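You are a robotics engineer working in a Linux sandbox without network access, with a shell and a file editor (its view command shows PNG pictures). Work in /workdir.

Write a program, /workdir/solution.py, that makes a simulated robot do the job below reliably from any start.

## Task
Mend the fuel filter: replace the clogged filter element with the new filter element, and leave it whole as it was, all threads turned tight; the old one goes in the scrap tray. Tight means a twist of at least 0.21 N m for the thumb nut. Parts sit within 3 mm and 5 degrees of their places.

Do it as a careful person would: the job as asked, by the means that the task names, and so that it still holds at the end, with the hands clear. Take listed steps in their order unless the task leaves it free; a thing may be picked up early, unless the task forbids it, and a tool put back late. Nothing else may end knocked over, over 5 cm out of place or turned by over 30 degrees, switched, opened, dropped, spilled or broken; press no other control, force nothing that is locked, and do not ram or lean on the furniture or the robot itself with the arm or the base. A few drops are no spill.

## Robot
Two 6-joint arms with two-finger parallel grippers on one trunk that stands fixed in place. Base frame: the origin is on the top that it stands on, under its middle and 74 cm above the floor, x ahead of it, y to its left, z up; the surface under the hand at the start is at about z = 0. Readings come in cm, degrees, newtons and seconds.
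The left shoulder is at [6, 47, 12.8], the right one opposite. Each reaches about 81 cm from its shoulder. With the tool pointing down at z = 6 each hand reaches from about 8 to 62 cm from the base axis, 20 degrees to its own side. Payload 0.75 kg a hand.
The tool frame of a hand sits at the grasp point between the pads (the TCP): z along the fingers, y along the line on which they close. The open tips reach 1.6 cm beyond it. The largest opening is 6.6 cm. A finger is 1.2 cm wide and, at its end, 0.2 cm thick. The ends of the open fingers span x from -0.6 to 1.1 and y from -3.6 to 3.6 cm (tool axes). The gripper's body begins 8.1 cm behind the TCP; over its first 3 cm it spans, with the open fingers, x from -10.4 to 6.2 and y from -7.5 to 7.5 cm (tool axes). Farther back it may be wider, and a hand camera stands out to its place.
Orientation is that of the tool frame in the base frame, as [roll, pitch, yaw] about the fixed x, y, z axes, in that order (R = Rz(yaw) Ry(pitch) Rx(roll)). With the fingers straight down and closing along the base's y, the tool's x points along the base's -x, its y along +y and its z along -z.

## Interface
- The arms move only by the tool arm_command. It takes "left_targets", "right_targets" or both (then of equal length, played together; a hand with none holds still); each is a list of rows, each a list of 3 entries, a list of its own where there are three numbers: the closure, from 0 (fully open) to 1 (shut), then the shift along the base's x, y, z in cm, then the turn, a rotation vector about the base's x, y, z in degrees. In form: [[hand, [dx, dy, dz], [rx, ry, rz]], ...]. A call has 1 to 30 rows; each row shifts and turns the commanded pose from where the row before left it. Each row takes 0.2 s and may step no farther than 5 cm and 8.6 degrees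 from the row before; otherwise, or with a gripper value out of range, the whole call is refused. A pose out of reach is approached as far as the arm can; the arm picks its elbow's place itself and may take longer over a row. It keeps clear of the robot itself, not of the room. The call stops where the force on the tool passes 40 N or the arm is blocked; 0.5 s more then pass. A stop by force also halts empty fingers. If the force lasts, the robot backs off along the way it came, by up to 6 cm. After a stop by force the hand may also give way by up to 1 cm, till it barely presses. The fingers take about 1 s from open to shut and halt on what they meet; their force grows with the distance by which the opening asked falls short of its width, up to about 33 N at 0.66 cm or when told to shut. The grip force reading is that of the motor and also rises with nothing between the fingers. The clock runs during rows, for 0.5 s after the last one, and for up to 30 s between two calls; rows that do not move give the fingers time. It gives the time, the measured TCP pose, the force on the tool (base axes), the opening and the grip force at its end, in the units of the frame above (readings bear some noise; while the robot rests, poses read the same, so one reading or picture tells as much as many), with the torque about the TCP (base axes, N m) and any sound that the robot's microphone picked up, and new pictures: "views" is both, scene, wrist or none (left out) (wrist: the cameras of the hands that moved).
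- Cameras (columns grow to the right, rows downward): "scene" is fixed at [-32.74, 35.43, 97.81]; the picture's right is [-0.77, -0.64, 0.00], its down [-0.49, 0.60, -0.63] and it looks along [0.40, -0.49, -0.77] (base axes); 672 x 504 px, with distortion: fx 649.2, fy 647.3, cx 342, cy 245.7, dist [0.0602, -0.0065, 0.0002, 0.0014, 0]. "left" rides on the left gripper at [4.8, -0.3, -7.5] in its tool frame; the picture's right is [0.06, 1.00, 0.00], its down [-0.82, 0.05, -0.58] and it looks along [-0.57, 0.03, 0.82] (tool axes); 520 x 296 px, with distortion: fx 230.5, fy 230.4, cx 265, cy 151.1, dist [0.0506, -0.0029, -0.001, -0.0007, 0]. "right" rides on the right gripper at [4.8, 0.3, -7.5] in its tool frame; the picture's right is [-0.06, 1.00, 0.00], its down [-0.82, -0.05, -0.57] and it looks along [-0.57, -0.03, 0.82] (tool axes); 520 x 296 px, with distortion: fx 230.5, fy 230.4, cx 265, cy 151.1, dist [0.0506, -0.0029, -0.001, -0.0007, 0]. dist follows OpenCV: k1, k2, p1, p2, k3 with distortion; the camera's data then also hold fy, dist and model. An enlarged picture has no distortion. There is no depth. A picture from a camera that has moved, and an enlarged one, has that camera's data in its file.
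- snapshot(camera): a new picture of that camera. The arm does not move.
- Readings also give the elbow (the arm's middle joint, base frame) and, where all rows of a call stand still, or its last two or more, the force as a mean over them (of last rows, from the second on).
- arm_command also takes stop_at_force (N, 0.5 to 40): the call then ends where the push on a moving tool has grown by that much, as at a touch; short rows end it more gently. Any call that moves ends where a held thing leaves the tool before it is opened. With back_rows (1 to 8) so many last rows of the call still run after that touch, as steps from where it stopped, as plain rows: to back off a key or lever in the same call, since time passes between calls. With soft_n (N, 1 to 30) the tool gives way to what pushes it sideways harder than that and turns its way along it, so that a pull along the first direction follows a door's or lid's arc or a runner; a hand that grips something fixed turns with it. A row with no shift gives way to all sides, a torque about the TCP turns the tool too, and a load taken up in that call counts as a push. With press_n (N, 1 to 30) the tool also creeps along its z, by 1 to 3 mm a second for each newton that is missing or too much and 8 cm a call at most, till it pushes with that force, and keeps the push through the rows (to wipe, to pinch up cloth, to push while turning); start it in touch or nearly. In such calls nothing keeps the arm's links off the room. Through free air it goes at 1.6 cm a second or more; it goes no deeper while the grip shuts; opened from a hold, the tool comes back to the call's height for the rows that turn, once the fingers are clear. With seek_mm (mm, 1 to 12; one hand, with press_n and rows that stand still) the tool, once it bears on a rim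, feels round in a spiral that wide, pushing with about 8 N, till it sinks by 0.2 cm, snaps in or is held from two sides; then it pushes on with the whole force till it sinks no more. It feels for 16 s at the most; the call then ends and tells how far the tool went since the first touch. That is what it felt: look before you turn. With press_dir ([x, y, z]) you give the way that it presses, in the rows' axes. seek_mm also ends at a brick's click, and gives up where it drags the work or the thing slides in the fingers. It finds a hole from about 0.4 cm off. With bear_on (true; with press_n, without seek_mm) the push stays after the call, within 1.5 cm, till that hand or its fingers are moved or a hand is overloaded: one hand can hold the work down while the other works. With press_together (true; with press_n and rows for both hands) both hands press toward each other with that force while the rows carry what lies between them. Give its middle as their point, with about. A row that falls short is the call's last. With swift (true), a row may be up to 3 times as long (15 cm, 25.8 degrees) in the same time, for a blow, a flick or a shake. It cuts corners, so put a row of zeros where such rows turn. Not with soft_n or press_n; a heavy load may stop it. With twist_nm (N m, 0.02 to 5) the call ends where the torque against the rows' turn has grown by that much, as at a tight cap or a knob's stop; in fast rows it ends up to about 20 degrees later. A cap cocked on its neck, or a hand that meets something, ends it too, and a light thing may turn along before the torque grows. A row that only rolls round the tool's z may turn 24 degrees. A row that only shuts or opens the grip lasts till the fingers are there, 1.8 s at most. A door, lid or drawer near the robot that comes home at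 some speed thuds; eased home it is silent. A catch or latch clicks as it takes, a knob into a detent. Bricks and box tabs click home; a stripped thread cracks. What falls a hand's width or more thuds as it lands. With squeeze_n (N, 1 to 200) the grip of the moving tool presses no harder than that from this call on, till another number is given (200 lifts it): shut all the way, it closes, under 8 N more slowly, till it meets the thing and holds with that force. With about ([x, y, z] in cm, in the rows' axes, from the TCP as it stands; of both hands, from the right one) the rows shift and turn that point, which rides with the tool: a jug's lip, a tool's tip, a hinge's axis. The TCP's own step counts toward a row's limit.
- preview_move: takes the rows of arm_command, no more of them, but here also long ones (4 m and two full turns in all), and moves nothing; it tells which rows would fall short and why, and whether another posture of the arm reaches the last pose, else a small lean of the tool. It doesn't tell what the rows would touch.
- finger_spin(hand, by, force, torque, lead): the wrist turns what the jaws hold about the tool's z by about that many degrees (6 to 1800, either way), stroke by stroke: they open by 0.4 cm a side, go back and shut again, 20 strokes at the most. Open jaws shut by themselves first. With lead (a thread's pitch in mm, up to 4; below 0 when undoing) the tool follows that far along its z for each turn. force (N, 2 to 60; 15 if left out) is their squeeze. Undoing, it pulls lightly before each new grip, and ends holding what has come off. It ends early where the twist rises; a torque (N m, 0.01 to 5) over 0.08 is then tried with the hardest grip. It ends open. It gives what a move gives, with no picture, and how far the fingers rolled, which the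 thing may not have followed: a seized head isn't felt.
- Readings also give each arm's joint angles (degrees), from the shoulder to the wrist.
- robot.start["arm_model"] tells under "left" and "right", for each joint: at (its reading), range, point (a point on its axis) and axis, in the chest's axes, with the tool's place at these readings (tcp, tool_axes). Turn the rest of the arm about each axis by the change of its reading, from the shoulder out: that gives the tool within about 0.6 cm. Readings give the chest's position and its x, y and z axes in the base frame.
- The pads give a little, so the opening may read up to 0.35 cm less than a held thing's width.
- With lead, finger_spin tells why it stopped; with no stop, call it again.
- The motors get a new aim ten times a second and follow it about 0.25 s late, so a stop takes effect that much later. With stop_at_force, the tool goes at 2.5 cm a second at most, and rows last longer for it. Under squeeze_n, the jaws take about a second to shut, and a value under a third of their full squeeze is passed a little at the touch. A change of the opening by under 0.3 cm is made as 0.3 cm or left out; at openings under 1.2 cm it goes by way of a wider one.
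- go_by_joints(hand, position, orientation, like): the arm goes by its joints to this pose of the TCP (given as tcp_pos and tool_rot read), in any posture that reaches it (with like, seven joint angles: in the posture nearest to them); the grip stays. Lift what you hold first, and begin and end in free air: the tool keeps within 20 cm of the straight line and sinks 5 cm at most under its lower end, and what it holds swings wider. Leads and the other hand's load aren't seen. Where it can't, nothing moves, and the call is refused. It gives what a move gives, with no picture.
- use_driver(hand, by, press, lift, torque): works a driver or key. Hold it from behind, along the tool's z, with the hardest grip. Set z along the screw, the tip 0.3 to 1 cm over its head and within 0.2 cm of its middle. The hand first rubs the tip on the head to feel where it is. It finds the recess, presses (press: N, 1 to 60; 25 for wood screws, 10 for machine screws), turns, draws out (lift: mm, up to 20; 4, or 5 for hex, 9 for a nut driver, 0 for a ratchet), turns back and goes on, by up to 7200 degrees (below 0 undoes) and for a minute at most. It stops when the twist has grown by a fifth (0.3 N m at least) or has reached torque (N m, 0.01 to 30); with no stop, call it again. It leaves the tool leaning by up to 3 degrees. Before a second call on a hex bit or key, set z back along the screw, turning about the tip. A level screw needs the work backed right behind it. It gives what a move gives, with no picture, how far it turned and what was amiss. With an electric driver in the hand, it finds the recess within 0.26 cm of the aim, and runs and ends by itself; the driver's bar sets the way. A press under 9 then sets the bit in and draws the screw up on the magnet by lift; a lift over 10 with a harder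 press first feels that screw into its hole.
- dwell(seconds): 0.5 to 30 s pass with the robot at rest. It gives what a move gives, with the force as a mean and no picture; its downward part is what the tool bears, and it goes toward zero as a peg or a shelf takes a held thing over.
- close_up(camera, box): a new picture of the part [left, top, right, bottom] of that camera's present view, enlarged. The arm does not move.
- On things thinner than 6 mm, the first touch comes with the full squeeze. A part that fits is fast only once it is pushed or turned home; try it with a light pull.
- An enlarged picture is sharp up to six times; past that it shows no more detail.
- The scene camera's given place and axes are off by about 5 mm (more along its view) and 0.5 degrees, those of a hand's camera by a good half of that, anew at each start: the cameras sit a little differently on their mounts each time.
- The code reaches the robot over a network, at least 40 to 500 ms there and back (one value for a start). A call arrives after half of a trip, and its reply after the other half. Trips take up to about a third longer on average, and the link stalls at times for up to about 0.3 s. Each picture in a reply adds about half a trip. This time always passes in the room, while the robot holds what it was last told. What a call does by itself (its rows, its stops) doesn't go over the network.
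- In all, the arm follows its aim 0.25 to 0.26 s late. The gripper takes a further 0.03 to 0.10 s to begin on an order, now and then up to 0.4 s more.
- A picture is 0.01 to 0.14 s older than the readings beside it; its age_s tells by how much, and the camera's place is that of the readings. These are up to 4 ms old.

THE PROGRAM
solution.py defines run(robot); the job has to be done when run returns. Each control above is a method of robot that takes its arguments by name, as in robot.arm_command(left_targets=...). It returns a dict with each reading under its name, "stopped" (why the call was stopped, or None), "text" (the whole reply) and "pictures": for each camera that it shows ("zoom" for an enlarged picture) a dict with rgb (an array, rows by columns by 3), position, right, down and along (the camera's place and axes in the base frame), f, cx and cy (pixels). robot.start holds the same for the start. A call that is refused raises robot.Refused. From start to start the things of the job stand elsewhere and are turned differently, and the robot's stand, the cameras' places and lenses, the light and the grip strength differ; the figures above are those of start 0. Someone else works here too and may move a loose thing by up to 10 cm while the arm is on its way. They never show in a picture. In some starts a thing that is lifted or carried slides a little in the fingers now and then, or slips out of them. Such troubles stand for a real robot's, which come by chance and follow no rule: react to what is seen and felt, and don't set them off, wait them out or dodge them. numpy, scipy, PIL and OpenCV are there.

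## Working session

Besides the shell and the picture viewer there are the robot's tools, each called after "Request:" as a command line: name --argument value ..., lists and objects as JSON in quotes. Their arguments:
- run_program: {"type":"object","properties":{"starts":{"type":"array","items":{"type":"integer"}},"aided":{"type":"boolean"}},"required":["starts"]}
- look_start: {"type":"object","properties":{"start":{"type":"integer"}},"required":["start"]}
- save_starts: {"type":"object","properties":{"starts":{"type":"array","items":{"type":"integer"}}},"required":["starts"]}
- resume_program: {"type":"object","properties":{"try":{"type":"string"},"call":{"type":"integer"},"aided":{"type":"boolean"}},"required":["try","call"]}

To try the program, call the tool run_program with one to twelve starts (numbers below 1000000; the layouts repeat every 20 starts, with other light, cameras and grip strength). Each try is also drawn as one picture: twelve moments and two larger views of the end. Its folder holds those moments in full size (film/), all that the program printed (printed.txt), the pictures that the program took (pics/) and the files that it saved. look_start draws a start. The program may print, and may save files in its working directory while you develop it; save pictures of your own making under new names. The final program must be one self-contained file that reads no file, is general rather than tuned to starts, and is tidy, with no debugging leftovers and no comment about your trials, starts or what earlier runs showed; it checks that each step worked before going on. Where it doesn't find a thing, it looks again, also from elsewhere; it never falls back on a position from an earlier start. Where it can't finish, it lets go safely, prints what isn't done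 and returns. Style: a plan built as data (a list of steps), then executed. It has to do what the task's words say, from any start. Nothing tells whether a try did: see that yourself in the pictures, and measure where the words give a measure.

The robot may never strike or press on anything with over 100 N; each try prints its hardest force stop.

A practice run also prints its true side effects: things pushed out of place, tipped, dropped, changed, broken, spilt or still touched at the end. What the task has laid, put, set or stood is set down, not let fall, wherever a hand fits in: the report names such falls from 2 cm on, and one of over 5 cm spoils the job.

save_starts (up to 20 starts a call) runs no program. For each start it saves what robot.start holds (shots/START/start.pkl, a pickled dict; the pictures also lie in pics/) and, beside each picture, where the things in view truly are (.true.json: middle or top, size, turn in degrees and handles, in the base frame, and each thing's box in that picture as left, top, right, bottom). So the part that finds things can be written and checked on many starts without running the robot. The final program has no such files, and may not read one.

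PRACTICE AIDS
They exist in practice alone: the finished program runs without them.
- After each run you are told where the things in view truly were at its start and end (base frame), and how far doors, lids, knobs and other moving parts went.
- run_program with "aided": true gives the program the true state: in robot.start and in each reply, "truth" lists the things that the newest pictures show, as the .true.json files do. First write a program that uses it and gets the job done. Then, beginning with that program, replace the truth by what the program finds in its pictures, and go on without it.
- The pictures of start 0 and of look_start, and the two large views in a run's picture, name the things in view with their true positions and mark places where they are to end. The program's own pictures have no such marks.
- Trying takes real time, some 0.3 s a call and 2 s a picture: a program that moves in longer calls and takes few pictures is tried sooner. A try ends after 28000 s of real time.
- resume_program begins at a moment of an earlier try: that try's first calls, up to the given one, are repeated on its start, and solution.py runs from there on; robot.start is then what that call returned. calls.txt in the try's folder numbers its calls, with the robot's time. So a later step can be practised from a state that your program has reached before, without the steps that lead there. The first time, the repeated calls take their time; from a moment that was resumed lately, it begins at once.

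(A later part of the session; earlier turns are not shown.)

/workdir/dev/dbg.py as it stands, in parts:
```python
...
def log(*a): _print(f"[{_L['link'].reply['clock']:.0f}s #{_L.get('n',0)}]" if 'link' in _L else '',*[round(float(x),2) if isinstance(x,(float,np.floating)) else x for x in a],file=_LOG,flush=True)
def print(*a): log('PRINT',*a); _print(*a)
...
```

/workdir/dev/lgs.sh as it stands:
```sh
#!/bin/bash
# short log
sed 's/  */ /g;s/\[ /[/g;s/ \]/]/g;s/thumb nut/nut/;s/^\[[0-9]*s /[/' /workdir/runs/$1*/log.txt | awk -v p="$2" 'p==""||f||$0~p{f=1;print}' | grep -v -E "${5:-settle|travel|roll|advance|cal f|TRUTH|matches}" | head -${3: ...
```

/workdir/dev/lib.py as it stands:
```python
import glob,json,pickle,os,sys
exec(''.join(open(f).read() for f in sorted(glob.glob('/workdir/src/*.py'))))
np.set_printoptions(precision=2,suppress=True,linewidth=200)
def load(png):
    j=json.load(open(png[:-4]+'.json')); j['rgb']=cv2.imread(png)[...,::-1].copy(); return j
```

Request:
run_program --starts '[3000,3001,3002,3003,3004,3005,3006,3007,3008,3009,3010,3011]' --aided true

```text
start 3000: the program ran to its end; ended at 799 s after 487 calls; force stops 0; side effects: none; picture: runs/049_start3000/film.png
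truly, at the start (base frame, cm): new filter element middle [12.9, -23.5, 4.1], turned -125.0 degrees; filter cover middle [12.0, -10.0, 9.7], turned -90.0 degrees; thumb nut middle [12.0, -10.0, 13.5], turned -90.0 degrees; scrap top [15.0, 11.0, 0.4], turned -90.0 degrees; valve pack middle [14.4, 26.0, 1.1], turned 180.0 degrees; duct tape middle [44.0, -65.0, 2.4], turned -30.0 degrees; leaflet middle [40.3, -6.0, 13.3], turned -72.0 degrees
truly, at the end (base frame, cm): filter cover middle [12.0, -10.0, 9.7], turned -85.0 degrees; thumb nut middle [12.0, -10.0, 13.5], turned 54.0 degrees; clogged filter element middle [14.8, 9.5, 4.5], turned -134.0 degrees; scrap top [15.0, 11.0, 0.4], turned -90.0 degrees; duct tape middle [44.0, -65.0, 2.4], turned -30.0 degrees; valve pack middle [14.4, 26.0, 1.1], turned 180.0 degrees
Done: the filter is whole and tight with the new element, and the old one is in the scrap tray.

start 3001: the program ran to its end; ended at 789 s after 485 calls; force stops 0; side effects: none; picture: runs/049_start3001/film.png
truly, at the start (base frame, cm): new filter element middle [37.2, -13.5, 4.1], turned -56.0 degrees; filter cover middle [27.0, 5.0, 9.7], turned -90.0 degrees; thumb nut middle [27.0, 5.0, 13.5], turned -90.0 degrees; scrap top [30.0, 26.0, 0.4], turned -90.0 degrees; scrap tray middle [30.0, 26.0, 1.8], turned -90.0 degrees; valve pack middle [29.4, 41.0, 1.1], turned 180.0 degrees; leaflet middle [59.1, -1.4, 13.3], turned -94.0 degrees; ball bearing middle [3.4, 9.0, 0.7], turned -97.0 degrees
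truly, at the end (base frame, cm): filter cover middle [26.9, 5.0, 9.7], turned -97.0 degrees; thumb nut middle [27.0, 5.0, 13.5], turned 55.0 degrees; clogged filter element middle [29.7, 24.1, 4.5], turned -99.0 degrees; scrap top [30.0, 26.0, 0.4], turned -90.0 degrees; valve pack middle [29.4, 41.0, 1.1], turned 180.0 degrees; scrap tray middle [30.0, 26.0, 1.8], turned -90.0 degrees; duct tape middle [59.0, -50.0, 2.4], turned -30.0 degrees
Done: the filter is whole and tight with the new element, and the old one is in the scrap tray.

start 3002: the program ran to its end; ended at 854 s after 505 calls; force stops 0; side effects: none; picture: runs/049_start3002/film.png
truly, at the start (base frame, cm): new filter element middle [30.6, -14.7, 4.1], turned -28.0 degrees; filter cover middle [27.0, 5.0, 9.7], turned -90.0 degrees; thumb nut middle [27.0, 5.0, 13.5], turned -90.0 degrees; scrap top [30.0, 26.0, 0.4], turned -90.0 degrees; scrap tray middle [30.0, 26.0, 1.8], turned -90.0 degrees; leaflet middle [54.0, 9.1, 13.3], turned -86.0 degrees; valve pack middle [29.4, 41.0, 1.1], turned 180.0 degrees; ball bearing middle [3.4, 9.0, 0.7], turned -97.0 degrees
truly, at the end (base frame, cm): filter cover middle [27.0, 5.1, 9.7], turned -97.0 degrees; thumb nut middle [27.0, 5.0, 13.5], turned 51.0 degrees; clogged filter element middle [30.4, 28.0, 4.5], turned -64.0 degrees; scrap top [30.0, 26.0, 0.4], turned -90.0 degrees; valve pack middle [29.4, 41.0, 1.1], turned 180.0 degrees; scrap tray middle [30.0, 26.0, 1.8], turned -90.0 degrees; duct tape middle [59.0, -50.0, 2.4], turned -30.0 degrees
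Done: the filter is whole and tight with the new element, and the old one is in the scrap tray.

start 3003: the program ran to its end; ended at 724 s after 477 calls; force stops 0; side effects: none; picture: runs/049_start3003/film.png
truly, at the start (base frame, cm): new filter element middle [12.7, -10.9, 4.1], turned 139.0 degrees; filter cover middle [27.0, -15.0, 9.7], turned -90.0 degrees; thumb nut middle [27.0, -15.0, 13.5], turned -90.0 degrees; scrap top [30.0, 6.0, 0.4], turned -90.0 degrees; leaflet middle [45.0, -26.3, 13.3], turned -92.0 degrees; valve pack middle [29.4, 21.0, 1.1], turned 180.0 degrees; scrap tray middle [30.0, 6.0, 1.8], turned -90.0 degrees; ball bearing middle [3.4, -11.0, 0.7], turned -97.0 degrees
truly, at the end (base frame, cm): filter cover middle [27.0, -15.0, 9.7], turned -82.0 degrees; thumb nut middle [27.0, -15.0, 13.5], turned 60.0 degrees; clogged filter element middle [30.6, 7.8, 4.5], turned -79.0 degrees; scrap top [30.0, 6.0, 0.4], turned -90.0 degrees; leaflet middle [45.0, -26.3, 13.3], turned -92.0 degrees; valve pack middle [29.4, 21.0, 1.1], turned 180.0 degrees
Done: the filter is whole and tight with the new element, and the old one is in the scrap tray.

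start 3004: the program ran to its end; ended at 869 s after 522 calls; force stops 0; side effects: none; picture: runs/049_start3004/film.png
truly, at the start (base frame, cm): new filter element middle [19.2, -10.4, 4.1], turned -13.0 degrees; filter cover middle [27.0, 5.0, 9.7], turned -90.0 degrees; thumb nut middle [27.0, 5.0, 13.5], turned -90.0 degrees; scrap top [30.0, 26.0, 0.4], turned -90.0 degrees; scrap tray middle [30.0, 26.0, 1.8], turned -90.0 degrees; valve pack middle [29.4, 41.0, 1.1], turned 180.0 degrees; leaflet middle [50.0, -3.0, 13.3], turned -92.0 degrees; ball bearing middle [3.4, 9.0, 0.7], turned -97.0 degrees; duct tape middle [59.0, -50.0, 2.4], turned -30.0 degrees
truly, at the end (base frame, cm): filter cover middle [27.0, 5.0, 9.7], turned -98.0 degrees; thumb nut middle [27.0, 5.0, 13.5], turned 59.0 degrees; clogged filter element middle [29.5, 27.3, 4.5], turned -66.0 degrees; scrap top [30.0, 26.0, 0.4], turned -90.0 degrees; valve pack middle [29.4, 41.0, 1.1], turned 180.0 degrees; scrap tray middle [30.0, 26.0, 1.8], turned -90.0 degrees; duct tape middle [59.0, -50.0, 2.4], turned -30.0 degrees
Done: the filter is whole and tight with the new element, and the old one is in the scrap tray.

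start 3005: the program ran to its end; ended at 695 s after 472 calls; force stops 0; side effects: none; picture: runs/049_start3005/film.png
truly, at the start (base frame, cm): new filter element middle [7.7, -24.8, 4.1], turned -128.0 degrees; filter cover middle [17.0, -15.0, 9.7], turned -90.0 degrees; thumb nut middle [17.0, -15.0, 13.5], turned -90.0 degrees; scrap top [20.0, 6.0, 0.4], turned -90.0 degrees; leaflet middle [42.8, -26.3, 13.3], turned -101.0 degrees; valve pack middle [19.4, 21.0, 1.1], turned 180.0 degrees; duct tape middle [49.0, -70.0, 2.4], turned -30.0 degrees
truly, at the end (base frame, cm): filter cover middle [17.0, -15.0, 9.7], turned -88.0 degrees; thumb nut middle [17.0, -15.0, 13.5], turned 59.0 degrees; clogged filter element middle [19.8, 4.5, 4.5], turned -87.0 degrees; leaflet middle [42.8, -26.3, 13.3], turned -101.0 degrees; valve pack middle [19.4, 21.0, 1.1], turned 180.0 degrees; duct tape middle [49.0, -70.0, 2.4], turned -30.0 degrees
Done: the filter is whole and tight with the new element, and the old one is in the scrap tray.

start 3006: the program ran to its end; ended at 884 s after 513 calls; force stops 0; side effects: none; picture: runs/049_start3006/film.png
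truly, at the start (base frame, cm): new filter element middle [26.2, -13.5, 4.1], turned 47.0 degrees; filter cover middle [27.0, 5.0, 9.7], turned -90.0 degrees; thumb nut middle [27.0, 5.0, 13.5], turned -90.0 degrees; scrap top [30.0, 26.0, 0.4], turned -90.0 degrees; scrap tray middle [30.0, 26.0, 1.8], turned -90.0 degrees; leaflet middle [54.5, 0.1, 13.3], turned -82.0 degrees; valve pack middle [29.4, 41.0, 1.1], turned 180.0 degrees; duct tape middle [59.0, -50.0, 2.4], turned -30.0 degrees; ball bearing middle [3.4, 9.0, 0.7], turned -97.0 degrees
truly, at the end (base frame, cm): filter cover middle [27.0, 5.0, 9.7], turned -94.0 degrees; thumb nut middle [27.0, 5.0, 13.5], turned 54.0 degrees; clogged filter element middle [29.6, 27.0, 4.5], turned -107.0 degrees; scrap top [30.0, 26.0, 0.4], turned -90.0 degrees; valve pack middle [29.4, 41.0, 1.1], turned 180.0 degrees; scrap tray middle [30.0, 26.0, 1.8], turned -90.0 degrees; duct tape middle [59.0, -50.0, 2.4], turned -30.0 degrees
set the thumb nut aside: the thumb nut slipped out of the fingers
set the cover aside: the cover slipped out of the fingers
Done: the filter is whole and tight with the new element, and the old one is in the scrap tray.

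start 3007: the program ran to its end; ended at 918 s after 511 calls; force stops 0; side effects: none; picture: runs/049_start3007/film.png
truly, at the start (base frame, cm): new filter element middle [14.3, -24.4, 4.1], turned -136.0 degrees; filter cover middle [12.0, -10.0, 9.7], turned -90.0 degrees; thumb nut middle [12.0, -10.0, 13.5], turned -90.0 degrees; scrap top [15.0, 11.0, 0.4], turned -90.0 degrees; leaflet middle [41.5, -21.7, 13.3], turned -77.0 degrees; valve pack middle [14.4, 26.0, 1.1], turned 180.0 degrees; duct tape middle [44.0, -65.0, 2.4], turned -30.0 degrees
truly, at the end (base frame, cm): filter cover middle [12.1, -10.0, 9.7], turned -84.0 degrees; thumb nut middle [12.0, -10.0, 13.5], turned 64.0 degrees; clogged filter element middle [14.9, 9.5, 4.5], turned -88.0 degrees; scrap top [15.0, 11.0, 0.4], turned -90.0 degrees; leaflet middle [41.5, -21.7, 13.3], turned -77.0 degrees; duct tape middle [44.0, -65.0, 2.4], turned -30.0 degrees; valve pack middle [14.4, 26.0, 1.1], turned 180.0 degrees
Done: the filter is whole and tight with the new element, and the old one is in the scrap tray.

start 3008: the program ran to its end; ended at 849 s after 482 calls; force stops 0; side effects: none; picture: runs/049_start3008/film.png
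truly, at the start (base frame, cm): new filter element middle [21.5, -24.3, 4.1], turned 32.0 degrees; filter cover middle [12.0, -10.0, 9.7], turned -90.0 degrees; thumb nut middle [12.0, -10.0, 13.5], turned -90.0 degrees; scrap top [15.0, 11.0, 0.4], turned -90.0 degrees; duct tape middle [44.0, -65.0, 2.4], turned -30.0 degrees; leaflet middle [40.3, -16.1, 13.3], turned -91.0 degrees; valve pack middle [14.4, 26.0, 1.1], turned 180.0 degrees
truly, at the end (base frame, cm): filter cover middle [12.0, -10.0, 9.7], turned -84.0 degrees; thumb nut middle [12.0, -10.0, 13.5], turned 56.0 degrees; clogged filter element middle [15.2, 9.2, 4.5], turned -90.0 degrees; scrap top [15.0, 11.0, 0.4], turned -90.0 degrees; duct tape middle [44.0, -65.0, 2.4], turned -30.0 degrees; valve pack middle [14.4, 26.0, 1.1], turned 180.0 degrees; leaflet middle [40.3, -16.1, 13.3], turned -91.0 degrees
Done: the filter is whole and tight with the new element, and the old one is in the scrap tray.

start 3009: the program ran to its end; ended at 737 s after 474 calls; force stops 0; side effects: none; picture: runs/049_start3009/film.png
truly, at the start (base frame, cm): new filter element middle [16.3, -24.6, 4.1], turned 92.0 degrees; filter cover middle [27.0, -15.0, 9.7], turned -90.0 degrees; thumb nut middle [27.0, -15.0, 13.5], turned -90.0 degrees; scrap top [30.0, 6.0, 0.4], turned -90.0 degrees; leaflet middle [53.7, -14.4, 13.3], turned -93.0 degrees; valve pack middle [29.4, 21.0, 1.1], turned 180.0 degrees; ball bearing middle [3.4, -11.0, 0.7], turned -97.0 degrees
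truly, at the end (base frame, cm): filter cover middle [27.0, -15.0, 9.7], turned -83.0 degrees; thumb nut middle [27.0, -15.0, 13.5], turned 55.0 degrees; clogged filter element middle [30.4, 4.5, 4.5], turned -82.0 degrees; scrap top [30.0, 6.0, 0.4], turned -90.0 degrees; valve pack middle [29.4, 21.0, 1.1], turned 180.0 degrees
Done: the filter is whole and tight with the new element, and the old one is in the scrap tray.

start 3010: the program ran to its end; ended at 884 s after 533 calls; force stops 0; side effects: none; picture: runs/049_start3010/film.png
truly, at the start (base frame, cm): new filter element middle [28.4, -13.1, 4.1], turned 98.0 degrees; filter cover middle [27.0, 5.0, 9.7], turned -90.0 degrees; thumb nut middle [27.0, 5.0, 13.5], turned -90.0 degrees; scrap top [30.0, 26.0, 0.4], turned -90.0 degrees; scrap tray middle [30.0, 26.0, 1.8], turned -90.0 degrees; valve pack middle [29.4, 41.0, 1.1], turned 180.0 degrees; leaflet middle [58.3, 1.5, 13.3], turned -95.0 degrees; ball bearing middle [3.4, 9.0, 0.7], turned -97.0 degrees
truly, at the end (base frame, cm): filter cover middle [27.1, 5.0, 9.7], turned -96.0 degrees; thumb nut middle [27.0, 5.0, 13.5], turned 55.0 degrees; clogged filter element middle [30.5, 27.3, 4.5], turned -64.0 degrees; scrap top [30.0, 26.0, 0.4], turned -90.0 degrees; valve pack middle [29.4, 41.0, 1.1], turned 180.0 degrees; scrap tray middle [30.0, 26.0, 1.8], turned -90.0 degrees; duct tape middle [59.0, -50.0, 2.4], turned -30.0 degrees
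put the clogged element in the scrap tray: the clogged element slipped out of the fingers
Done: the filter is whole and tight with the new element, and the old one is in the scrap tray.

start 3011: the program ran to its end; ended at 950 s after 515 calls; force stops 0; side effects: none; picture: runs/049_start3011/film.png
truly, at the start (base frame, cm): new filter element middle [36.9, -11.9, 4.1], turned 90.0 degrees; filter cover middle [27.0, 5.0, 9.7], turned -90.0 degrees; thumb nut middle [27.0, 5.0, 13.5], turned -90.0 degrees; scrap top [30.0, 26.0, 0.4], turned -90.0 degrees; scrap tray middle [30.0, 26.0, 1.8], turned -90.0 degrees; valve pack middle [29.4, 41.0, 1.1], turned 180.0 degrees; leaflet middle [58.4, 8.2, 13.3], turned -86.0 degrees; ball bearing middle [3.4, 9.0, 0.7], turned -97.0 degrees
truly, at the end (base frame, cm): filter cover middle [27.0, 5.0, 9.7], turned -83.0 degrees; thumb nut middle [27.0, 5.0, 13.5], turned 55.0 degrees; clogged filter element middle [29.7, 27.0, 4.5], turned -52.0 degrees; scrap top [30.1, 25.9, 0.4], turned -90.0 degrees; valve pack middle [29.4, 41.0, 1.1], turned 180.0 degrees; scrap tray middle [30.1, 25.9, 1.8], turned -90.0 degrees; duct tape middle [59.0, -50.0, 2.4], turned -30.0 degrees
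put the cover on: the cover is not where it was
Done: the filter is whole and tight with the new element, and the old one is in the scrap tray.
```

```bash
cd /workdir && python3 - <<'E'
import glob,re,collections
T=collections.defaultdict(list)
for d in sorted(glob.glob('runs/*_start*')):
    m=re.match(r'runs/(\d+)_start(\d+)',d); r,n=int(m[1]),int(m[2])
    if r<33 or r in (40,42,43,44,48): continue
    try: t=open(d+'/printed.txt').read()
    except: continue
    if 'one' not in t: continue
    T[n%20].append(f"{n}:{t.count('slipped')}"+('' if 'Done:' in t else 'X'))
for k in sorted(T): print(k,' '.join(T[k]))
E
```

```text
0 100:1 200:0 240:0 1000:0 40:0 2000:0 3000:0
1 101:0 201:0 241:2 1001:0 241:1X 2001:0 3001:0
2 102:0 222:0 242:0 1002:2 2002:0 3002:0
3 103:1X 43:0 223:0 243:0 1003:1 1023:0 2003:0 3003:0
4 104:0 44:3 224:0 244:0 1004:0 2004:0 3004:0
5 105:0 225:0 245:0 1005:0 2005:0 3005:0
6 106:0 226:0 246:0 1006:0 226:1 2006:0 226:0 2006:2 3006:2
7 107:0 227:0 247:0 1007:1 2007:0 3007:0
8 108:0 228:1X 228:1 1008:0 228:1 2008:3 3008:0
9 109:0 229:0 249:0 1009:0 2009:0 3009:0
10 210:0 1010:0 2010:0 3010:1
11 211:1 231:4 1011:0 211:0 231:1 3011:0
12 212:0 252:0 1012:0
13 213:2 1013:0 213:2
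14 214:0 1014:0
15 215:0 1015:0
16 216:0X 216:3 236:1 1016:0 1036:0 216:1
17 217:0 1017:0
18 218:0 1018:0
19 219:3 239:0 259:0 1019:0 1039:0 1059:0 19:1 219:4 39:0 79:0
```

Request:
run_program --starts '[3012,3013,3014,3015,3016,3017,3018,3019,3033,3036,3039,3031]' --aided true

```text
start 3012: the program ran to its end; ended at 983 s after 540 calls; force stops 0; side effects: none; picture: runs/050_start3012/film.png
truly, at the start (base frame, cm): new filter element middle [22.3, -18.3, 4.1], turned -85.0 degrees; filter cover middle [27.0, 5.0, 9.7], turned -90.0 degrees; thumb nut middle [27.0, 5.0, 13.5], turned -90.0 degrees; scrap top [30.0, 26.0, 0.4], turned -90.0 degrees; scrap tray middle [30.0, 26.0, 1.8], turned -90.0 degrees; leaflet middle [54.0, 6.6, 13.3], turned -101.0 degrees; valve pack middle [29.4, 41.0, 1.1], turned 180.0 degrees
truly, at the end (base frame, cm): filter cover middle [27.0, 5.0, 9.7], turned -134.0 degrees; thumb nut middle [27.0, 5.0, 13.5], turned 10.0 degrees; clogged filter element middle [30.4, 27.5, 4.5], turned -90.0 degrees; scrap top [30.0, 26.0, 0.4], turned -90.0 degrees; valve pack middle [29.4, 41.0, 1.1], turned 180.0 degrees; scrap tray middle [30.0, 26.0, 1.8], turned -90.0 degrees; duct tape middle [59.0, -50.0, 2.4], turned -30.0 degrees
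set the thumb nut aside: the thumb nut slipped out of the fingers
put the cover on: the cover slipped out of the fingers
Done: the filter is whole and tight with the new element, and the old one is in the scrap tray.

start 3013: the program ran to its end; ended at 816 s after 496 calls; force stops 0; side effects: none; picture: runs/050_start3013/film.png
truly, at the start (base frame, cm): new filter element middle [21.4, -22.8, 4.1], turned 126.0 degrees; filter cover middle [12.0, -10.0, 9.7], turned -90.0 degrees; thumb nut middle [12.0, -10.0, 13.5], turned -90.0 degrees; scrap top [15.0, 11.0, 0.4], turned -90.0 degrees; duct tape middle [44.0, -65.0, 2.4], turned -30.0 degrees; valve pack middle [14.4, 26.0, 1.1], turned 180.0 degrees; leaflet middle [42.2, -13.7, 13.3], turned -102.0 degrees
truly, at the end (base frame, cm): filter cover middle [12.0, -10.1, 9.7], turned -84.0 degrees; thumb nut middle [12.0, -10.0, 13.5], turned 54.0 degrees; clogged filter element middle [15.1, 9.8, 4.5], turned -86.0 degrees; scrap top [15.0, 11.1, 0.4], turned -90.0 degrees; duct tape middle [44.0, -65.0, 2.4], turned -30.0 degrees; valve pack middle [14.4, 26.0, 1.1], turned 180.0 degrees; leaflet middle [42.2, -13.7, 13.3], turned -102.0 degrees
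Done: the filter is whole and tight with the new element, and the old one is in the scrap tray.

start 3014: the program ran to its end; ended at 861 s after 547 calls; force stops 0; side effects: none; picture: runs/050_start3014/film.png
truly, at the start (base frame, cm): new filter element middle [6.1, -21.2, 4.1], turned 93.0 degrees; filter cover middle [12.0, -10.0, 9.7], turned -90.0 degrees; thumb nut middle [12.0, -10.0, 13.5], turned -90.0 degrees; scrap top [15.0, 11.0, 0.4], turned -90.0 degrees; duct tape middle [44.0, -65.0, 2.4], turned -30.0 degrees; valve pack middle [14.4, 26.0, 1.1], turned 180.0 degrees; leaflet middle [41.7, -3.5, 13.3], turned -99.0 degrees
truly, at the end (base frame, cm): filter cover middle [12.1, -10.0, 9.7], turned -51.0 degrees; thumb nut middle [12.0, -10.0, 13.5], turned 56.0 degrees; clogged filter element middle [15.0, 9.5, 4.5], turned -89.0 degrees; scrap top [15.0, 11.0, 0.4], turned -90.0 degrees; duct tape middle [44.0, -65.0, 2.4], turned -30.0 degrees; valve pack middle [14.4, 26.0, 1.1], turned 180.0 degrees
set the cover aside: the cover slipped out of the fingers
start the thumb nut on its thread: the thumb nut slipped out of the fingers
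start the thumb nut on its thread: the thumb nut slipped out of the fingers
Done: the filter is whole and tight with the new element, and the old one is in the scrap tray.

start 3015: the program ran to its end; ended at 882 s after 552 calls; force stops 0; side effects: none; picture: runs/050_start3015/film.png
truly, at the start (base frame, cm): new filter element middle [15.2, -23.4, 4.1], turned -105.0 degrees; filter cover middle [12.0, -10.0, 9.7], turned -90.0 degrees; thumb nut middle [12.0, -10.0, 13.5], turned -90.0 degrees; scrap top [15.0, 11.0, 0.4], turned -90.0 degrees; leaflet middle [39.0, -15.6, 13.3], turned -88.0 degrees; duct tape middle [44.0, -65.0, 2.4], turned -30.0 degrees; valve pack middle [14.4, 26.0, 1.1], turned 180.0 degrees
truly, at the end (base frame, cm): filter cover middle [11.9, -10.0, 9.7], turned -85.0 degrees; thumb nut middle [12.0, -10.0, 13.5], turned 54.0 degrees; clogged filter element middle [14.9, 12.5, 4.5], turned -85.0 degrees; scrap top [15.0, 11.0, 0.4], turned -90.0 degrees; duct tape middle [44.0, -65.0, 2.4], turned -30.0 degrees; valve pack middle [14.4, 26.0, 1.1], turned 180.0 degrees; leaflet middle [39.0, -15.6, 13.3], turned -88.0 degrees
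put the new element in: the new element slipped out of the fingers
put the cover on: the cover slipped out of the fingers
Done: the filter is whole and tight with the new element, and the old one is in the scrap tray.

start 3016: the program ran to its end; ended at 853 s after 502 calls; force stops 0; side effects: none; picture: runs/050_start3016/film.png
truly, at the start (base frame, cm): new filter element middle [10.9, -24.4, 4.1], turned -32.0 degrees; filter cover middle [12.0, -10.0, 9.7], turned -90.0 degrees; thumb nut middle [12.0, -10.0, 13.5], turned -90.0 degrees; scrap top [15.0, 11.0, 0.4], turned -90.0 degrees; valve pack middle [14.4, 26.0, 1.1], turned 180.0 degrees; leaflet middle [33.6, -0.6, 13.3], turned -88.0 degrees
truly, at the end (base frame, cm): filter cover middle [12.0, -9.9, 9.7], turned -92.0 degrees; thumb nut middle [12.0, -10.0, 13.5], turned 70.0 degrees; clogged filter element middle [15.3, 9.2, 4.5], turned -120.0 degrees; scrap top [15.0, 11.0, 0.4], turned -90.0 degrees; duct tape middle [44.0, -65.0, 2.4], turned -30.0 degrees; valve pack middle [14.4, 26.0, 1.1], turned 180.0 degrees
Done: the filter is whole and tight with the new element, and the old one is in the scrap tray.

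start 3017: the program ran to its end; ended at 928 s after 498 calls; force stops 0; side effects: none; picture: runs/050_start3017/film.png
truly, at the start (base frame, cm): new filter element middle [15.6, -22.6, 4.1], turned 147.0 degrees; filter cover middle [27.0, -15.0, 9.7], turned -90.0 degrees; thumb nut middle [27.0, -15.0, 13.5], turned -90.0 degrees; scrap top [30.0, 6.0, 0.4], turned -90.0 degrees; leaflet middle [52.8, -8.5, 13.3], turned -94.0 degrees; valve pack middle [29.4, 21.0, 1.1], turned 180.0 degrees
truly, at the end (base frame, cm): filter cover middle [27.0, -15.1, 9.7], turned -89.0 degrees; thumb nut middle [27.0, -15.0, 13.5], turned 57.0 degrees; clogged filter element middle [30.5, 6.7, 4.5], turned -82.0 degrees; scrap top [30.0, 6.0, 0.4], turned -90.0 degrees; valve pack middle [29.4, 21.0, 1.1], turned 180.0 degrees
Done: the filter is whole and tight with the new element, and the old one is in the scrap tray.

start 3018: the program ran to its end; ended at 821 s after 463 calls; force stops 0; side effects: none; picture: runs/050_start3018/film.png
truly, at the start (base frame, cm): new filter element middle [20.5, -26.0, 4.1], turned -40.0 degrees; filter cover middle [12.0, -10.0, 9.7], turned -90.0 degrees; thumb nut middle [12.0, -10.0, 13.5], turned -90.0 degrees; scrap top [15.0, 11.0, 0.4], turned -90.0 degrees; duct tape middle [44.0, -65.0, 2.4], turned -30.0 degrees; valve pack middle [14.4, 26.0, 1.1], turned 180.0 degrees
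truly, at the end (base frame, cm): filter cover middle [11.9, -10.0, 9.7], turned -85.0 degrees; thumb nut middle [12.0, -10.0, 13.5], turned 57.0 degrees; clogged filter element middle [14.7, 9.4, 4.5], turned -89.0 degrees; scrap top [15.0, 11.0, 0.4], turned -90.0 degrees; duct tape middle [44.0, -65.0, 2.4], turned -30.0 degrees; valve pack middle [14.4, 26.0, 1.1], turned 180.0 degrees
Done: the filter is whole and tight with the new element, and the old one is in the scrap tray.

start 3019: the program ran to its end; ended at 2877 s after 1002 calls; force stops 0; side effects: none; picture: runs/050_start3019/film.png
truly, at the start (base frame, cm): new filter element middle [11.2, 18.9, 4.1], turned -102.0 degrees; filter cover middle [13.0, 5.0, 9.7], turned 90.0 degrees; thumb nut middle [13.0, 5.0, 13.5], turned 90.0 degrees; ball bearing middle [36.6, 1.0, 0.7], turned 83.0 degrees; valve pack middle [10.6, -31.0, 1.1], turned 0.0 degrees
truly, at the end (base frame, cm): new filter element middle [11.2, 18.9, 4.1], turned -102.0 degrees; filter cover middle [24.5, 16.8, 2.9], turned 110.0 degrees; thumb nut middle [25.9, 6.5, 0.9], turned 100.0 degrees; clogged filter element middle [9.9, -14.5, 4.5], turned 92.0 degrees; scrap top [10.0, -16.0, 0.4], turned 90.0 degrees; valve pack middle [10.6, -31.0, 1.1], turned 0.0 degrees
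put the clogged element in the scrap tray: the scrap tray was not found
put the clogged element in the scrap tray: the scrap tray was not found
put the clogged element in the scrap tray: the scrap tray was not found
put the clogged element in the scrap tray: the scrap tray was not found
put the clogged element in the scrap tray: the scrap tray was not found
put the clogged element in the scrap tray: the scrap tray was not found
put the clogged element in the scrap tray: the scrap tray was not found
put the clogged element in the scrap tray: the scrap tray was not found
Not done: put the clogged element in the scrap tray; put the new element in; put the cover on; start the thumb nut on its thread; turn the thumb nut tight; see that the scrap tray is in its place

start 3033: the program ran to its end; ended at 832 s after 492 calls; force stops 0; side effects: none; picture: runs/050_start3033/film.png
truly, at the start (base frame, cm): new filter element middle [21.4, -22.8, 4.1], turned 126.0 degrees; filter cover middle [12.0, -10.0, 9.7], turned -90.0 degrees; thumb nut middle [12.0, -10.0, 13.5], turned -90.0 degrees; scrap top [15.0, 11.0, 0.4], turned -90.0 degrees; leaflet middle [42.2, -13.7, 13.3], turned -102.0 degrees; valve pack middle [14.4, 26.0, 1.1], turned 180.0 degrees; duct tape middle [44.0, -65.0, 2.4], turned -30.0 degrees
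truly, at the end (base frame, cm): filter cover middle [12.1, -10.0, 9.7], turned -86.0 degrees; thumb nut middle [12.0, -10.0, 13.5], turned 63.0 degrees; clogged filter element middle [15.2, 9.6, 4.5], turned -89.0 degrees; scrap top [15.0, 11.1, 0.4], turned -90.0 degrees; duct tape middle [44.0, -65.0, 2.4], turned -30.0 degrees; valve pack middle [14.4, 26.0, 1.1], turned 180.0 degrees; leaflet middle [42.2, -13.7, 13.3], turned -102.0 degrees
put the cover on: the cover slipped out of the fingers
Done: the filter is whole and tight with the new element, and the old one is in the scrap tray.

start 3036: the program ran to its end; ended at 860 s after 456 calls; force stops 0; side effects: none; picture: runs/050_start3036/film.png
truly, at the start (base frame, cm): new filter element middle [10.9, -24.4, 4.1], turned -32.0 degrees; filter cover middle [12.0, -10.0, 9.7], turned -90.0 degrees; thumb nut middle [12.0, -10.0, 13.5], turned -90.0 degrees; scrap top [15.0, 11.0, 0.4], turned -90.0 degrees; valve pack middle [14.4, 26.0, 1.1], turned 180.0 degrees; duct tape middle [44.0, -65.0, 2.4], turned -30.0 degrees; leaflet middle [33.6, -0.6, 13.3], turned -88.0 degrees
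truly, at the end (base frame, cm): filter cover middle [11.9, -10.0, 9.7], turned -93.0 degrees; thumb nut middle [12.0, -10.0, 13.5], turned 77.0 degrees; clogged filter element middle [15.1, 9.2, 4.5], turned -120.0 degrees; duct tape middle [44.0, -65.0, 2.4], turned -30.0 degrees; valve pack middle [14.4, 26.0, 1.1], turned 180.0 degrees
Done: the filter is whole and tight with the new element, and the old one is in the scrap tray.

start 3039: the program ran to its end; ended at 1109 s after 625 calls; force stops 0; side effects: none; picture: runs/050_start3039/film.png
truly, at the start (base frame, cm): new filter element middle [11.2, 18.9, 4.1], turned -102.0 degrees; filter cover middle [13.0, 5.0, 9.7], turned 90.0 degrees; thumb nut middle [13.0, 5.0, 13.5], turned 90.0 degrees; scrap top [10.0, -16.0, 0.4], turned 90.0 degrees; ball bearing middle [36.6, 1.0, 0.7], turned 83.0 degrees; scrap tray middle [10.0, -16.0, 1.8], turned 90.0 degrees; valve pack middle [10.6, -31.0, 1.1], turned 0.0 degrees
truly, at the end (base frame, cm): filter cover middle [13.0, 5.1, 9.7], turned 80.0 degrees; thumb nut middle [3.4, -4.9, 1.5], turned 164.0 degrees; clogged filter element middle [9.8, -14.6, 4.5], turned 98.0 degrees; valve pack middle [10.6, -31.0, 1.1], turned 0.0 degrees
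set the cover aside: the cover slipped out of the fingers
put the clogged element in the scrap tray: the clogged element slipped out of the fingers
start the thumb nut on its thread: the thumb nut slipped out of the fingers
start the thumb nut on its thread: the thumb nut sits askew in the fingers
turn the thumb nut tight: the fingers did not close on the thumb nut as they should
turn the thumb nut tight: no hand can move the thumb nut
turn the thumb nut tight: no hand can move the thumb nut
turn the thumb nut tight: no hand can move the thumb nut
turn the thumb nut tight: no hand can move the thumb nut
turn the thumb nut tight: no hand can move the thumb nut
turn the thumb nut tight: no hand can move the thumb nut
turn the thumb nut tight: no hand can move the thumb nut
Not done: turn the thumb nut tight; see that the scrap tray is in its place

start 3031: the program ran to its end; ended at 978 s after 587 calls; force stops 0; side effects: none; picture: runs/050_start3031/film.png
truly, at the start (base frame, cm): new filter element middle [36.9, -11.9, 4.1], turned 90.0 degrees; filter cover middle [27.0, 5.0, 9.7], turned -90.0 degrees; thumb nut middle [27.0, 5.0, 13.5], turned -90.0 degrees; scrap top [30.0, 26.0, 0.4], turned -90.0 degrees; scrap tray middle [30.0, 26.0, 1.8], turned -90.0 degrees; valve pack middle [29.4, 41.0, 1.1], turned 180.0 degrees; leaflet middle [58.4, 8.2, 13.3], turned -86.0 degrees; ball bearing middle [3.4, 9.0, 0.7], turned -97.0 degrees
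truly, at the end (base frame, cm): filter cover middle [27.0, 5.0, 9.7], turned -96.0 degrees; thumb nut middle [27.0, 5.0, 13.5], turned 56.0 degrees; clogged filter element middle [29.5, 27.3, 4.5], turned -67.0 degrees; scrap top [30.0, 26.0, 0.4], turned -90.0 degrees; valve pack middle [29.4, 41.0, 1.1], turned 180.0 degrees; scrap tray middle [30.0, 26.0, 1.8], turned -90.0 degrees; duct tape middle [59.0, -50.0, 2.4], turned -30.0 degrees
put the new element in: the new element slipped out of the fingers
put the new element in: the new element slipped out of the fingers
Done: the filter is whole and tight with the new element, and the old one is in the scrap tray.
```

```bash
cd /workdir && dev/lgs.sh 050_start3019 "find the scrap tray" 12 200 "settle|roll|advance|cal f|TRUTH"; echo ...; dev/lgs.sh 050_start3019 "put the clogged" 60 200 "settle|roll|advance|cal f|TRUTH"
```

```text
[#22] ===== find the scrap tray
[#23] travel left [28. 46.99 32.] tilt 0 j6 1 err [0.1 -0.09 -0.26 0.17 0.41 -0.32]
[#24] matches []
[#26] travel left [19.68 5.83 27.] tilt 0 j6 -97 err [-0.19 0.01 -0.06 -0.73 -0.17 -0.05]
[#27] matches [(0.46, [10.5, -16.8]), (0.36, [15.0, -15.9]), (0.35, [11.4, -12.6])]
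[#29] travel left [28. 46.99 32.] tilt 0 j6 1 err [-0.21 0.01 -0.14 0.11 0.03 0.04]
[#32] travel right [12.44 -4.16 27.] tilt 0 j6 0 err [-0.04 0.3 -0.02 0.29 0.06 0.1]
[#34] travel right [12.53 -1.15 24.] tilt 0 j6 -1 err [-0.05 -0.08 -0. 0.17 -0.01 -0.14]
[#37] travel right [9.9 2.99 19.67] tilt 10 j6 74 err [0.1 0.02 -0.46 -0.25 0.13 -0.02]
[#39] travel right [15.55 2.27 19.67] tilt 10 j6 -73 err [0.02 0.19 0.27 0.48 -0.14 0.17]
[#41] travel right [12.9 4.02 17.88] tilt 10 j6 0 err [0.2 0.32 0.35 0.9 -0.34 0.11]
[#43] calibrated right [13.1 5.49 0.] 89.7 true [13.0, 5.0, 9.7]
...
[#178] ===== put the clogged element in the scrap tray
[#179] travel left [28. 46.99 32.] tilt 0 j6 1 err [-0.05 0.13 0.41 -0.12 -0.77 0.41]
[#181] travel right [8.67 -25.52 22.] tilt 0 j6 0 err [0.06 -0.11 -0.06 -0.14 -0.17 0.03]
[#182] matches [(0.73, [9.6, -15.6]), (0.47, [6.9, -12.6]), (0.45, [10.8, -11.4])]
[#183] travel right [8.46 -25.53 22.] tilt 0 j6 1 err [-0.08 -0.09 -0.02 0.02 -0.18 0.09]
[#184] matches [(0.72, [9.6, -15.6]), (0.46, [6.0, -12.6]), (0.45, [10.5, -11.1])]
[#184] tray [9.6 -15.6 0.] 90.0 [[10.0, -16.0, 0.4], 90.0]
[#184] next move clogged element right grip tilt 20 w 5.3 to [9.6 -14.1 4.5] lean 0 to 0 goal cpu 2.8
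[#186] travel right [12.77 3.05 15.62] tilt 20 j6 0 err [-0.08 0.05 -0.23 -0.4 0.03 0.28]
[#202] closed clogged element 5.21 33.1
[#204] travel right [9.56 -14.51 14.27] tilt 20 j6 1 err [-0.09 0.14 -0.13 -0.29 -0.08 -0.16]
[#206] hold clogged element [0.88, 0.88, 0.43] d [-0.09 -0.02 -0.19 0.14 -1.42 -0.05] [9.49 -13.79 10.23] lean 1 to -109 true [9.6, -14.3, 10.0] tilt 0 yaw 91.0
[#224] released clogged element 1 [9.75 -13.85 4.69] lean 1 to -115
[#226] travel right [8.46 -25.53 22.] tilt 0 j6 0 err [0.13 -0.07 0.26 0.59 -0.55 -0.14]
[#227] matches [(0.41, [9.6, -15.6]), (0.32, [3.9, -16.5]), (0.3, [10.5, -20.1])]
[#229] travel right [28. -47.01 32.] tilt 0 j6 0 err [0. 0.07 0.14 -0.13 -0.38 0.42]
[#230] matches [(0.2, [9.0, -18.3])]
[#231] travel left [19.01 6.51 27.] tilt 0 j6 -97 err [-0.05 -0.21 0.05 -0.33 0.32 0.22]
[#232] matches [(0.45, [10.5, -16.5]), (0.37, [15.0, -15.9]), (0.32, [9.6, -12.6])]
[#233] travel left [28. 46.99 32.] tilt 0 j6 1 err [-0.11 0.14 0.43 0.02 -0.38 0.48]
[#235] travel right [9.04 -26.39 22.] tilt 0 j6 0 err [-0.07 -0.05 0.16 0.47 -0.23 0.67]
[#236] matches [(0.39, [9.9, -15.6]), (0.32, [3.9, -16.2]), (0.29, [8.4, -19.8])]
[#238] travel right [28. -47.01 32.] tilt 0 j6 0 err [0.05 0.09 0.13 -0.05 -0.62 0.22]
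[#240] travel left [7.18 4.48 27.] tilt 0 j6 100 err [-0.1 -0.14 0.01 -0.19 -0.57 0.41]
[#241] matches [(0.27, [10.2, -15.9]), (0.24, [5.4, -11.7]), (0.23, [4.2, -7.5])]
[#242] travel left [9.05 29.15 27.] tilt 0 j6 1 err [0.03 0. 0.4 -1.12 -0.21 0.68]
[#243] matches [(0.56, [10.5, -16.8]), (0.45, [10.2, -12.6]), (0.32, [15.0, -13.5])]
[#244] travel left [28. 46.99 32.] tilt 0 j6 1 err [0.12 -0. -0.12 -0.05 0.2 0.22]
[#246] travel right [9.03 -26.69 22.] tilt 0 j6 0 err [0.08 -0.16 0.12 0.27 -0.01 -0.41]
[#247] matches [(0.39, [9.9, -15.6]), (0.33, [3.6, -16.5]), (0.29, [8.4, -19.8])]
[#249] travel right [28. -47.01 32.] tilt 0 j6 0 err [-0.02 -0.12 0.12 -0.16 -0.37 -0.17]
[#251] travel left [8.44 19.1 31.] tilt 0 j6 111 err [0.12 -0.26 0.01 -0.23 -0.25 0.11]
[#252] matches []
[#253] travel left [8.44 19.1 31.] tilt 0 j6 2 err [-0.29 0.28 0.34 -0.42 0.16 0.19]
[#254] matches [(0.55, [10.5, -16.5]), (0.41, [9.3, -12.6]), (0.29, [15.0, -13.5])]
[#256] travel left [28. 46.99 32.] tilt 0 j6 1 err [-0.28 0.18 0.38 -0.07 -0.37 0.65]
[#258] travel right [9.04 -26.39 22.] tilt 0 j6 0 err [-0.01 -0.05 0.16 0.25 -0.09 -0.06]
[#259] matches [(0.39, [9.9, -15.6]), (0.32, [3.6, -16.5]), (0.29, [8.4, -20.1])]
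[#261] travel right [28. -47.01 32.] tilt 0 j6 0 err [-0.06 0.1 0.08 -0.07 -0.56 0.34]
[#263] travel left [8.44 19.1 31.] tilt 0 j6 -109 err [0.02 -0.22 0.06 -0.02 0.14 0.49]
[#264] matches [(0.21, [8.4, -14.7]), (0.21, [5.7, -18.0])]
[#265] matches [(0.21, [9.0, -18.3])]
[#267] travel left [28. 46.99 32.] tilt 0 j6 1 err [-0.25 0.25 0.48 -0.01 -0.29 0.78]
[#269] travel right [8.44 -19.12 31.] tilt 0 j6 -110 err [0.1 0. 0.19 -0.13 0.23 0.15]
[#270] matches [(0.42, [10.2, -15.3]), (0.33, [11.4, -19.2]), (0.31, [6.0, -19.2])]
[#271] travel right [8.44 -19.12 31.] tilt 0 j6 0 err [0.02 -0.05 0.15 0.02 -0.34 0.47]
[#272] matches [(0.54, [9.6, -15.9]), (0.37, [8.4, -19.8]), (0.27, [15.0, -17.4])]
[#273] travel right [8.45 -25.83 22.] tilt 0 j6 0 err [-0.14 0.09 0.28 0.29 -0.08 0.29]
[#274] matches [(0.39, [9.6, -15.6]), (0.31, [3.9, -16.2]), (0.3, [8.4, -19.5])]
[#275] travel right [8.44 -19.12 31.] tilt 0 j6 110 err [-0.09 0.09 0.25 -0.15 -0.35 0.29]
[#276] matches [(0.42, [9.3, -15.3]), (0.35, [8.4, -19.2]), (0.31, [12.6, -20.1])]
[#277] matches [(0.64, [10.2, -16.2]), (0.45, [8.4, -20.4]), (0.38, [15.0, -16.8])]
[#278] travel right [8.85 -26.11 22.] tilt 0 j6 0 err [0.04 -0.07 0.11 0.19 -0.07 0.15]
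[#279] matches [(0.4, [9.9, -15.9]), (0.32, [3.9, -16.5]), (0.3, [8.4, -19.8])]
[#281] travel right [28. -47.01 32.] tilt 0 j6 0 err [-0.08 -0.03 0.17 0.13 -0.47 0.11]
[#282] travel left [31.71 16.35 31.] tilt 0 j6 112 err [-0.06 -0.17 0.06 0.66 -0. 0.34]
[#283] matches []
[#284] travel left [31.71 16.35 31.] tilt 0 j6 2 err [-0.1 0.08 0.22 -0.7 -0.46 0.64]
[#285] matches [(0.32, [10.2, -16.5]), (0.29, [17.7, -16.2]), (0.27, [9.3, -12.6])]
[#286] travel left [31.71 16.35 31.] tilt 0 j6 -109 err [0.22 0.1 0.09 0.13 0.26 0.79]
```

View /workdir/runs/050_start3019/film.png

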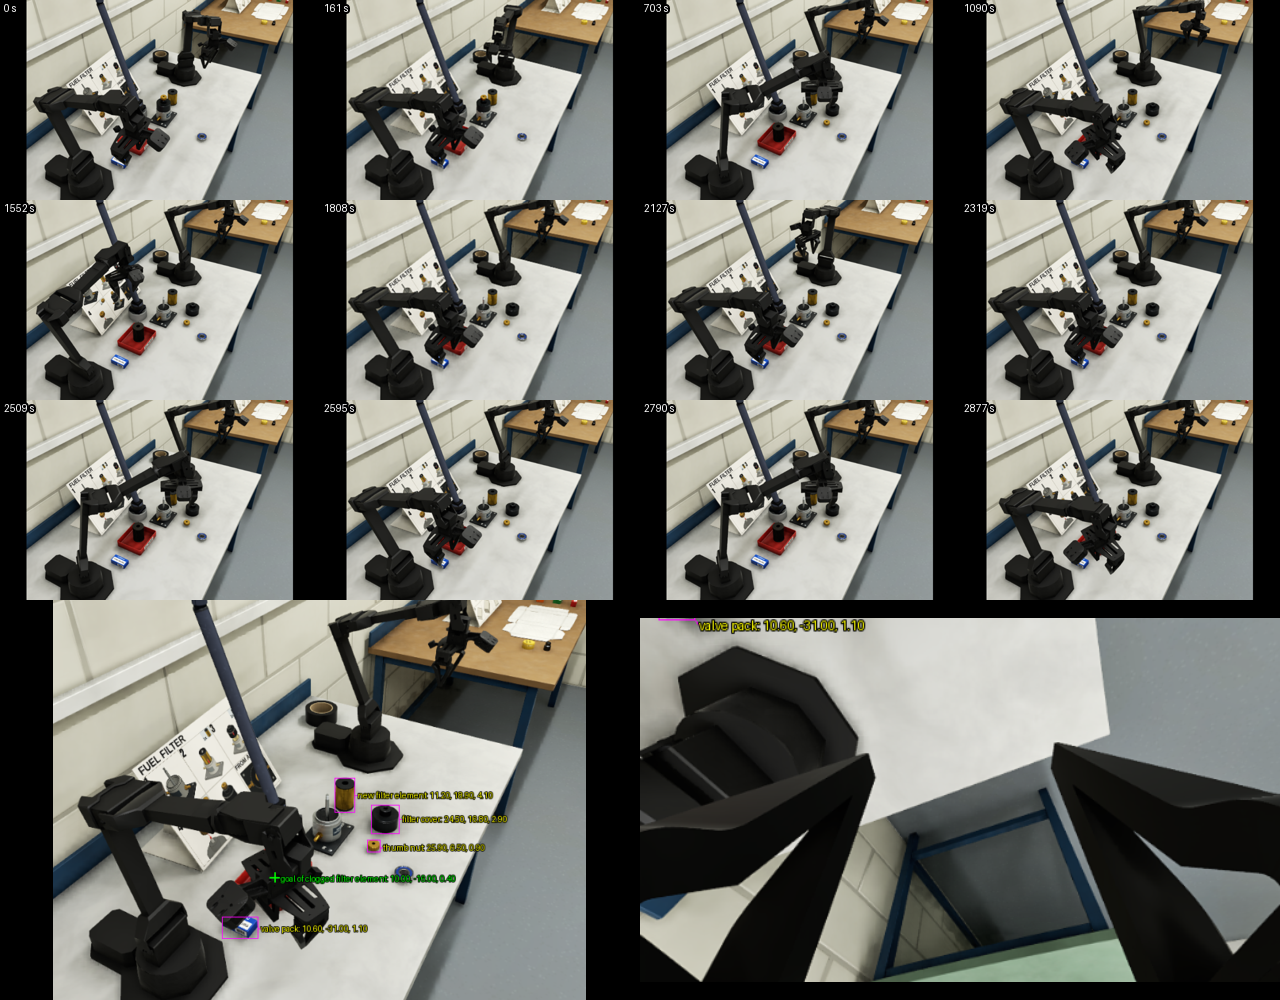

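```bash
cd /workdir && ls runs/050_start3019/pics | sed -n 1,8p; ls runs/050_start3019/pics | wc -l; head -30 dev/tfind.py; cat mont.py; python3 - <<'E'
import glob,re
for d in sorted(glob.glob('runs/049*')+glob.glob('runs/050*')):
    L=open(d+'/log.txt').read().split('\n'); out=[]
    for i,l in enumerate(L):
        if '  tray [' in l:
            m=re.search(r'matches \[\((0\.\d+)',L[i-1]); t=re.findall(r'-?\d+\.\d*',l.split('tray')[1])
            e=[round(float(t[0])-float(t[4]),1),round(float(t[1])-float(t[5]),1)] if len(t)>6 else ''
            out.append(f"{m[1] if m else '?'}")
    print(d[5:],*out)
E
```

```text
000_left.json
000_left.png
000_right.json
000_right.png
000_scene.json
000_scene.png
002_scene.json
002_scene.png
668
exec(open('/workdir/dev/lib.py').read())
import time
def truths(n):
    T={}
    for c in ('scene','left','right'):
        for t in json.load(open(f'/workdir/shots/{n}/pics/000_{c}.true.json'))['things']: T[t['name']]=t
    return T
def views(n):
    s=pickle.load(open(f'/workdir/shots/{n}/start.pkl','rb'))
    class R: start=s
    L=Link(R()); return [Camera(L).view(s['pictures']['scene'])]+[Camera(L,Arm(L,k)).view(s['pictures'][k]) for k in('left','right')]
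if __name__=='__main__':
  for n in map(int,sys.argv[1:]):
    T=truths(n); V=views(n); t0=time.time(); o=f'{n:2d}'
    for name,pc,post in (('thumb nut',FILTER_PIECES,[turn(z=a) for a in range(0,180,30)]),('new filter element',NEW_PIECES,[np.eye(4)]),('scrap',TRAY_PIECES,[turn(z=a) for a in range(0,180,30)])):
        c=np.array(T[name].get('centre',T[name].get('top'))[:2]) if name in T else np.zeros(2)
        o+=' |'
        for v in V:
            M=matches(v,pc,post); d=[norm(m.pose[:2,3]-c) for m in M]
            g=[(m.score,e) for m,e in zip(M,d) if e<4]; b=[m.score for m,e in zip(M,d) if e>=4]
            o+=(f' {g[0][0]:.2f}({g[0][1]:.1f})' if g else ' ---------')+(f'/{b[0]:.2f}' if b else '/----')
    print(o,f'{time.time()-t0:.0f}s',flush=True)
import sys
from PIL import Image, ImageDraw
def mont(files, out, cols=2, scale=1.0):
    ims=[Image.open(f).convert('RGB') for f in files]
    ims=[i.resize((int(i.width*scale),int(i.height*scale)),Image.LANCZOS) if scale!=1 else i for i in ims]
    rows=[ims[i:i+cols] for i in range(0,len(ims),cols)]
    W=max(sum(i.width for i in r) for r in rows); H=sum(max(i.height for i in r) for r in rows)
    M=Image.new('RGB',(W,H)); y=0; k=0; d=ImageDraw.Draw(M)
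    for r in rows:
        x=0
        for i in r:
            M.paste(i,(x,y)); d.text((x+3,y+2),files[k].split('/')[-1][:-4],fill=(255,0,255)); x+=i.width; k+=1
        y+=max(i.height for i in r)
    M.save(out)
if __name__=='__main__':
    mont(sys.argv[3:],'/workdir/pics/m.png',int(sys.argv[1]),float(sys.argv[2]))
049_start3000 0.86 0.86 0.56 0.56
049_start3001 0.79 0.79 0.54 0.55
049_start3002 0.8 0.78 0.56 0.56
049_start3003 0.87 0.87 0.61 0.59
049_start3004 0.8 0.81 0.58 0.58
049_start3005 0.87 0.87 0.57 0.58
049_start3006 0.78 0.78 0.55 0.56
049_start3007 0.87 0.86 0.59 0.59
049_start3008 0.88 0.88 0.59 0.59
049_start3009 0.84 0.83 0.56 0.56
049_start3010 0.8 0.79 0.79 0.57 0.56
049_start3011 0.77 0.79 0.57 0.56
050_start3012 0.8 0.8 0.58 0.58
050_start3013 0.87 0.87 0.59 0.59
050_start3014 0.87 0.87 0.57 0.57
050_start3015 0.87 0.87 0.6 0.6
050_start3016 0.86 0.85 0.51 0.49
050_start3017 0.86 0.86 0.58 0.58
050_start3018 0.87 0.88 0.59 0.6
050_start3019 0.68 0.72
050_start3031 0.8 0.8 0.57 0.55
050_start3033 0.88 0.89 0.6 0.6
050_start3036 0.84 0.84 0.5 0.49
050_start3039 0.89 0.89 0.89 0.89 0.58 0.59
```

```bash
cd /workdir && ls runs/050_start3019/pics | grep -E "^(1[5-9]|2[0-3])" | grep png | tr '\n' ' ' | cut -c1-600; echo; ls runs/050_start3019/pics/*.png | wc -l; grep -n -E "snapshot|close_up" runs/050_start3019/calls.txt | awk '{print NR, $0}' | grep -E " (184|227|272|277):"; cat dev/lib.py | head -20
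```

```text
167_zoom.png 183_zoom.png 203_zoom.png 214_zoom.png 219_right.png 221_right.png 

334
31 184:184 403.1 s snapshot
33 227:227 472.8 s snapshot
46 272:272 627.2 s snapshot
49 277:277 638.6 s snapshot
import glob,json,pickle,os,sys
exec(''.join(open(f).read() for f in sorted(glob.glob('/workdir/src/*.py'))))
np.set_printoptions(precision=2,suppress=True,linewidth=200)
def load(png):
    j=json.load(open(png[:-4]+'.json')); j['rgb']=cv2.imread(png)[...,::-1].copy(); return j
```

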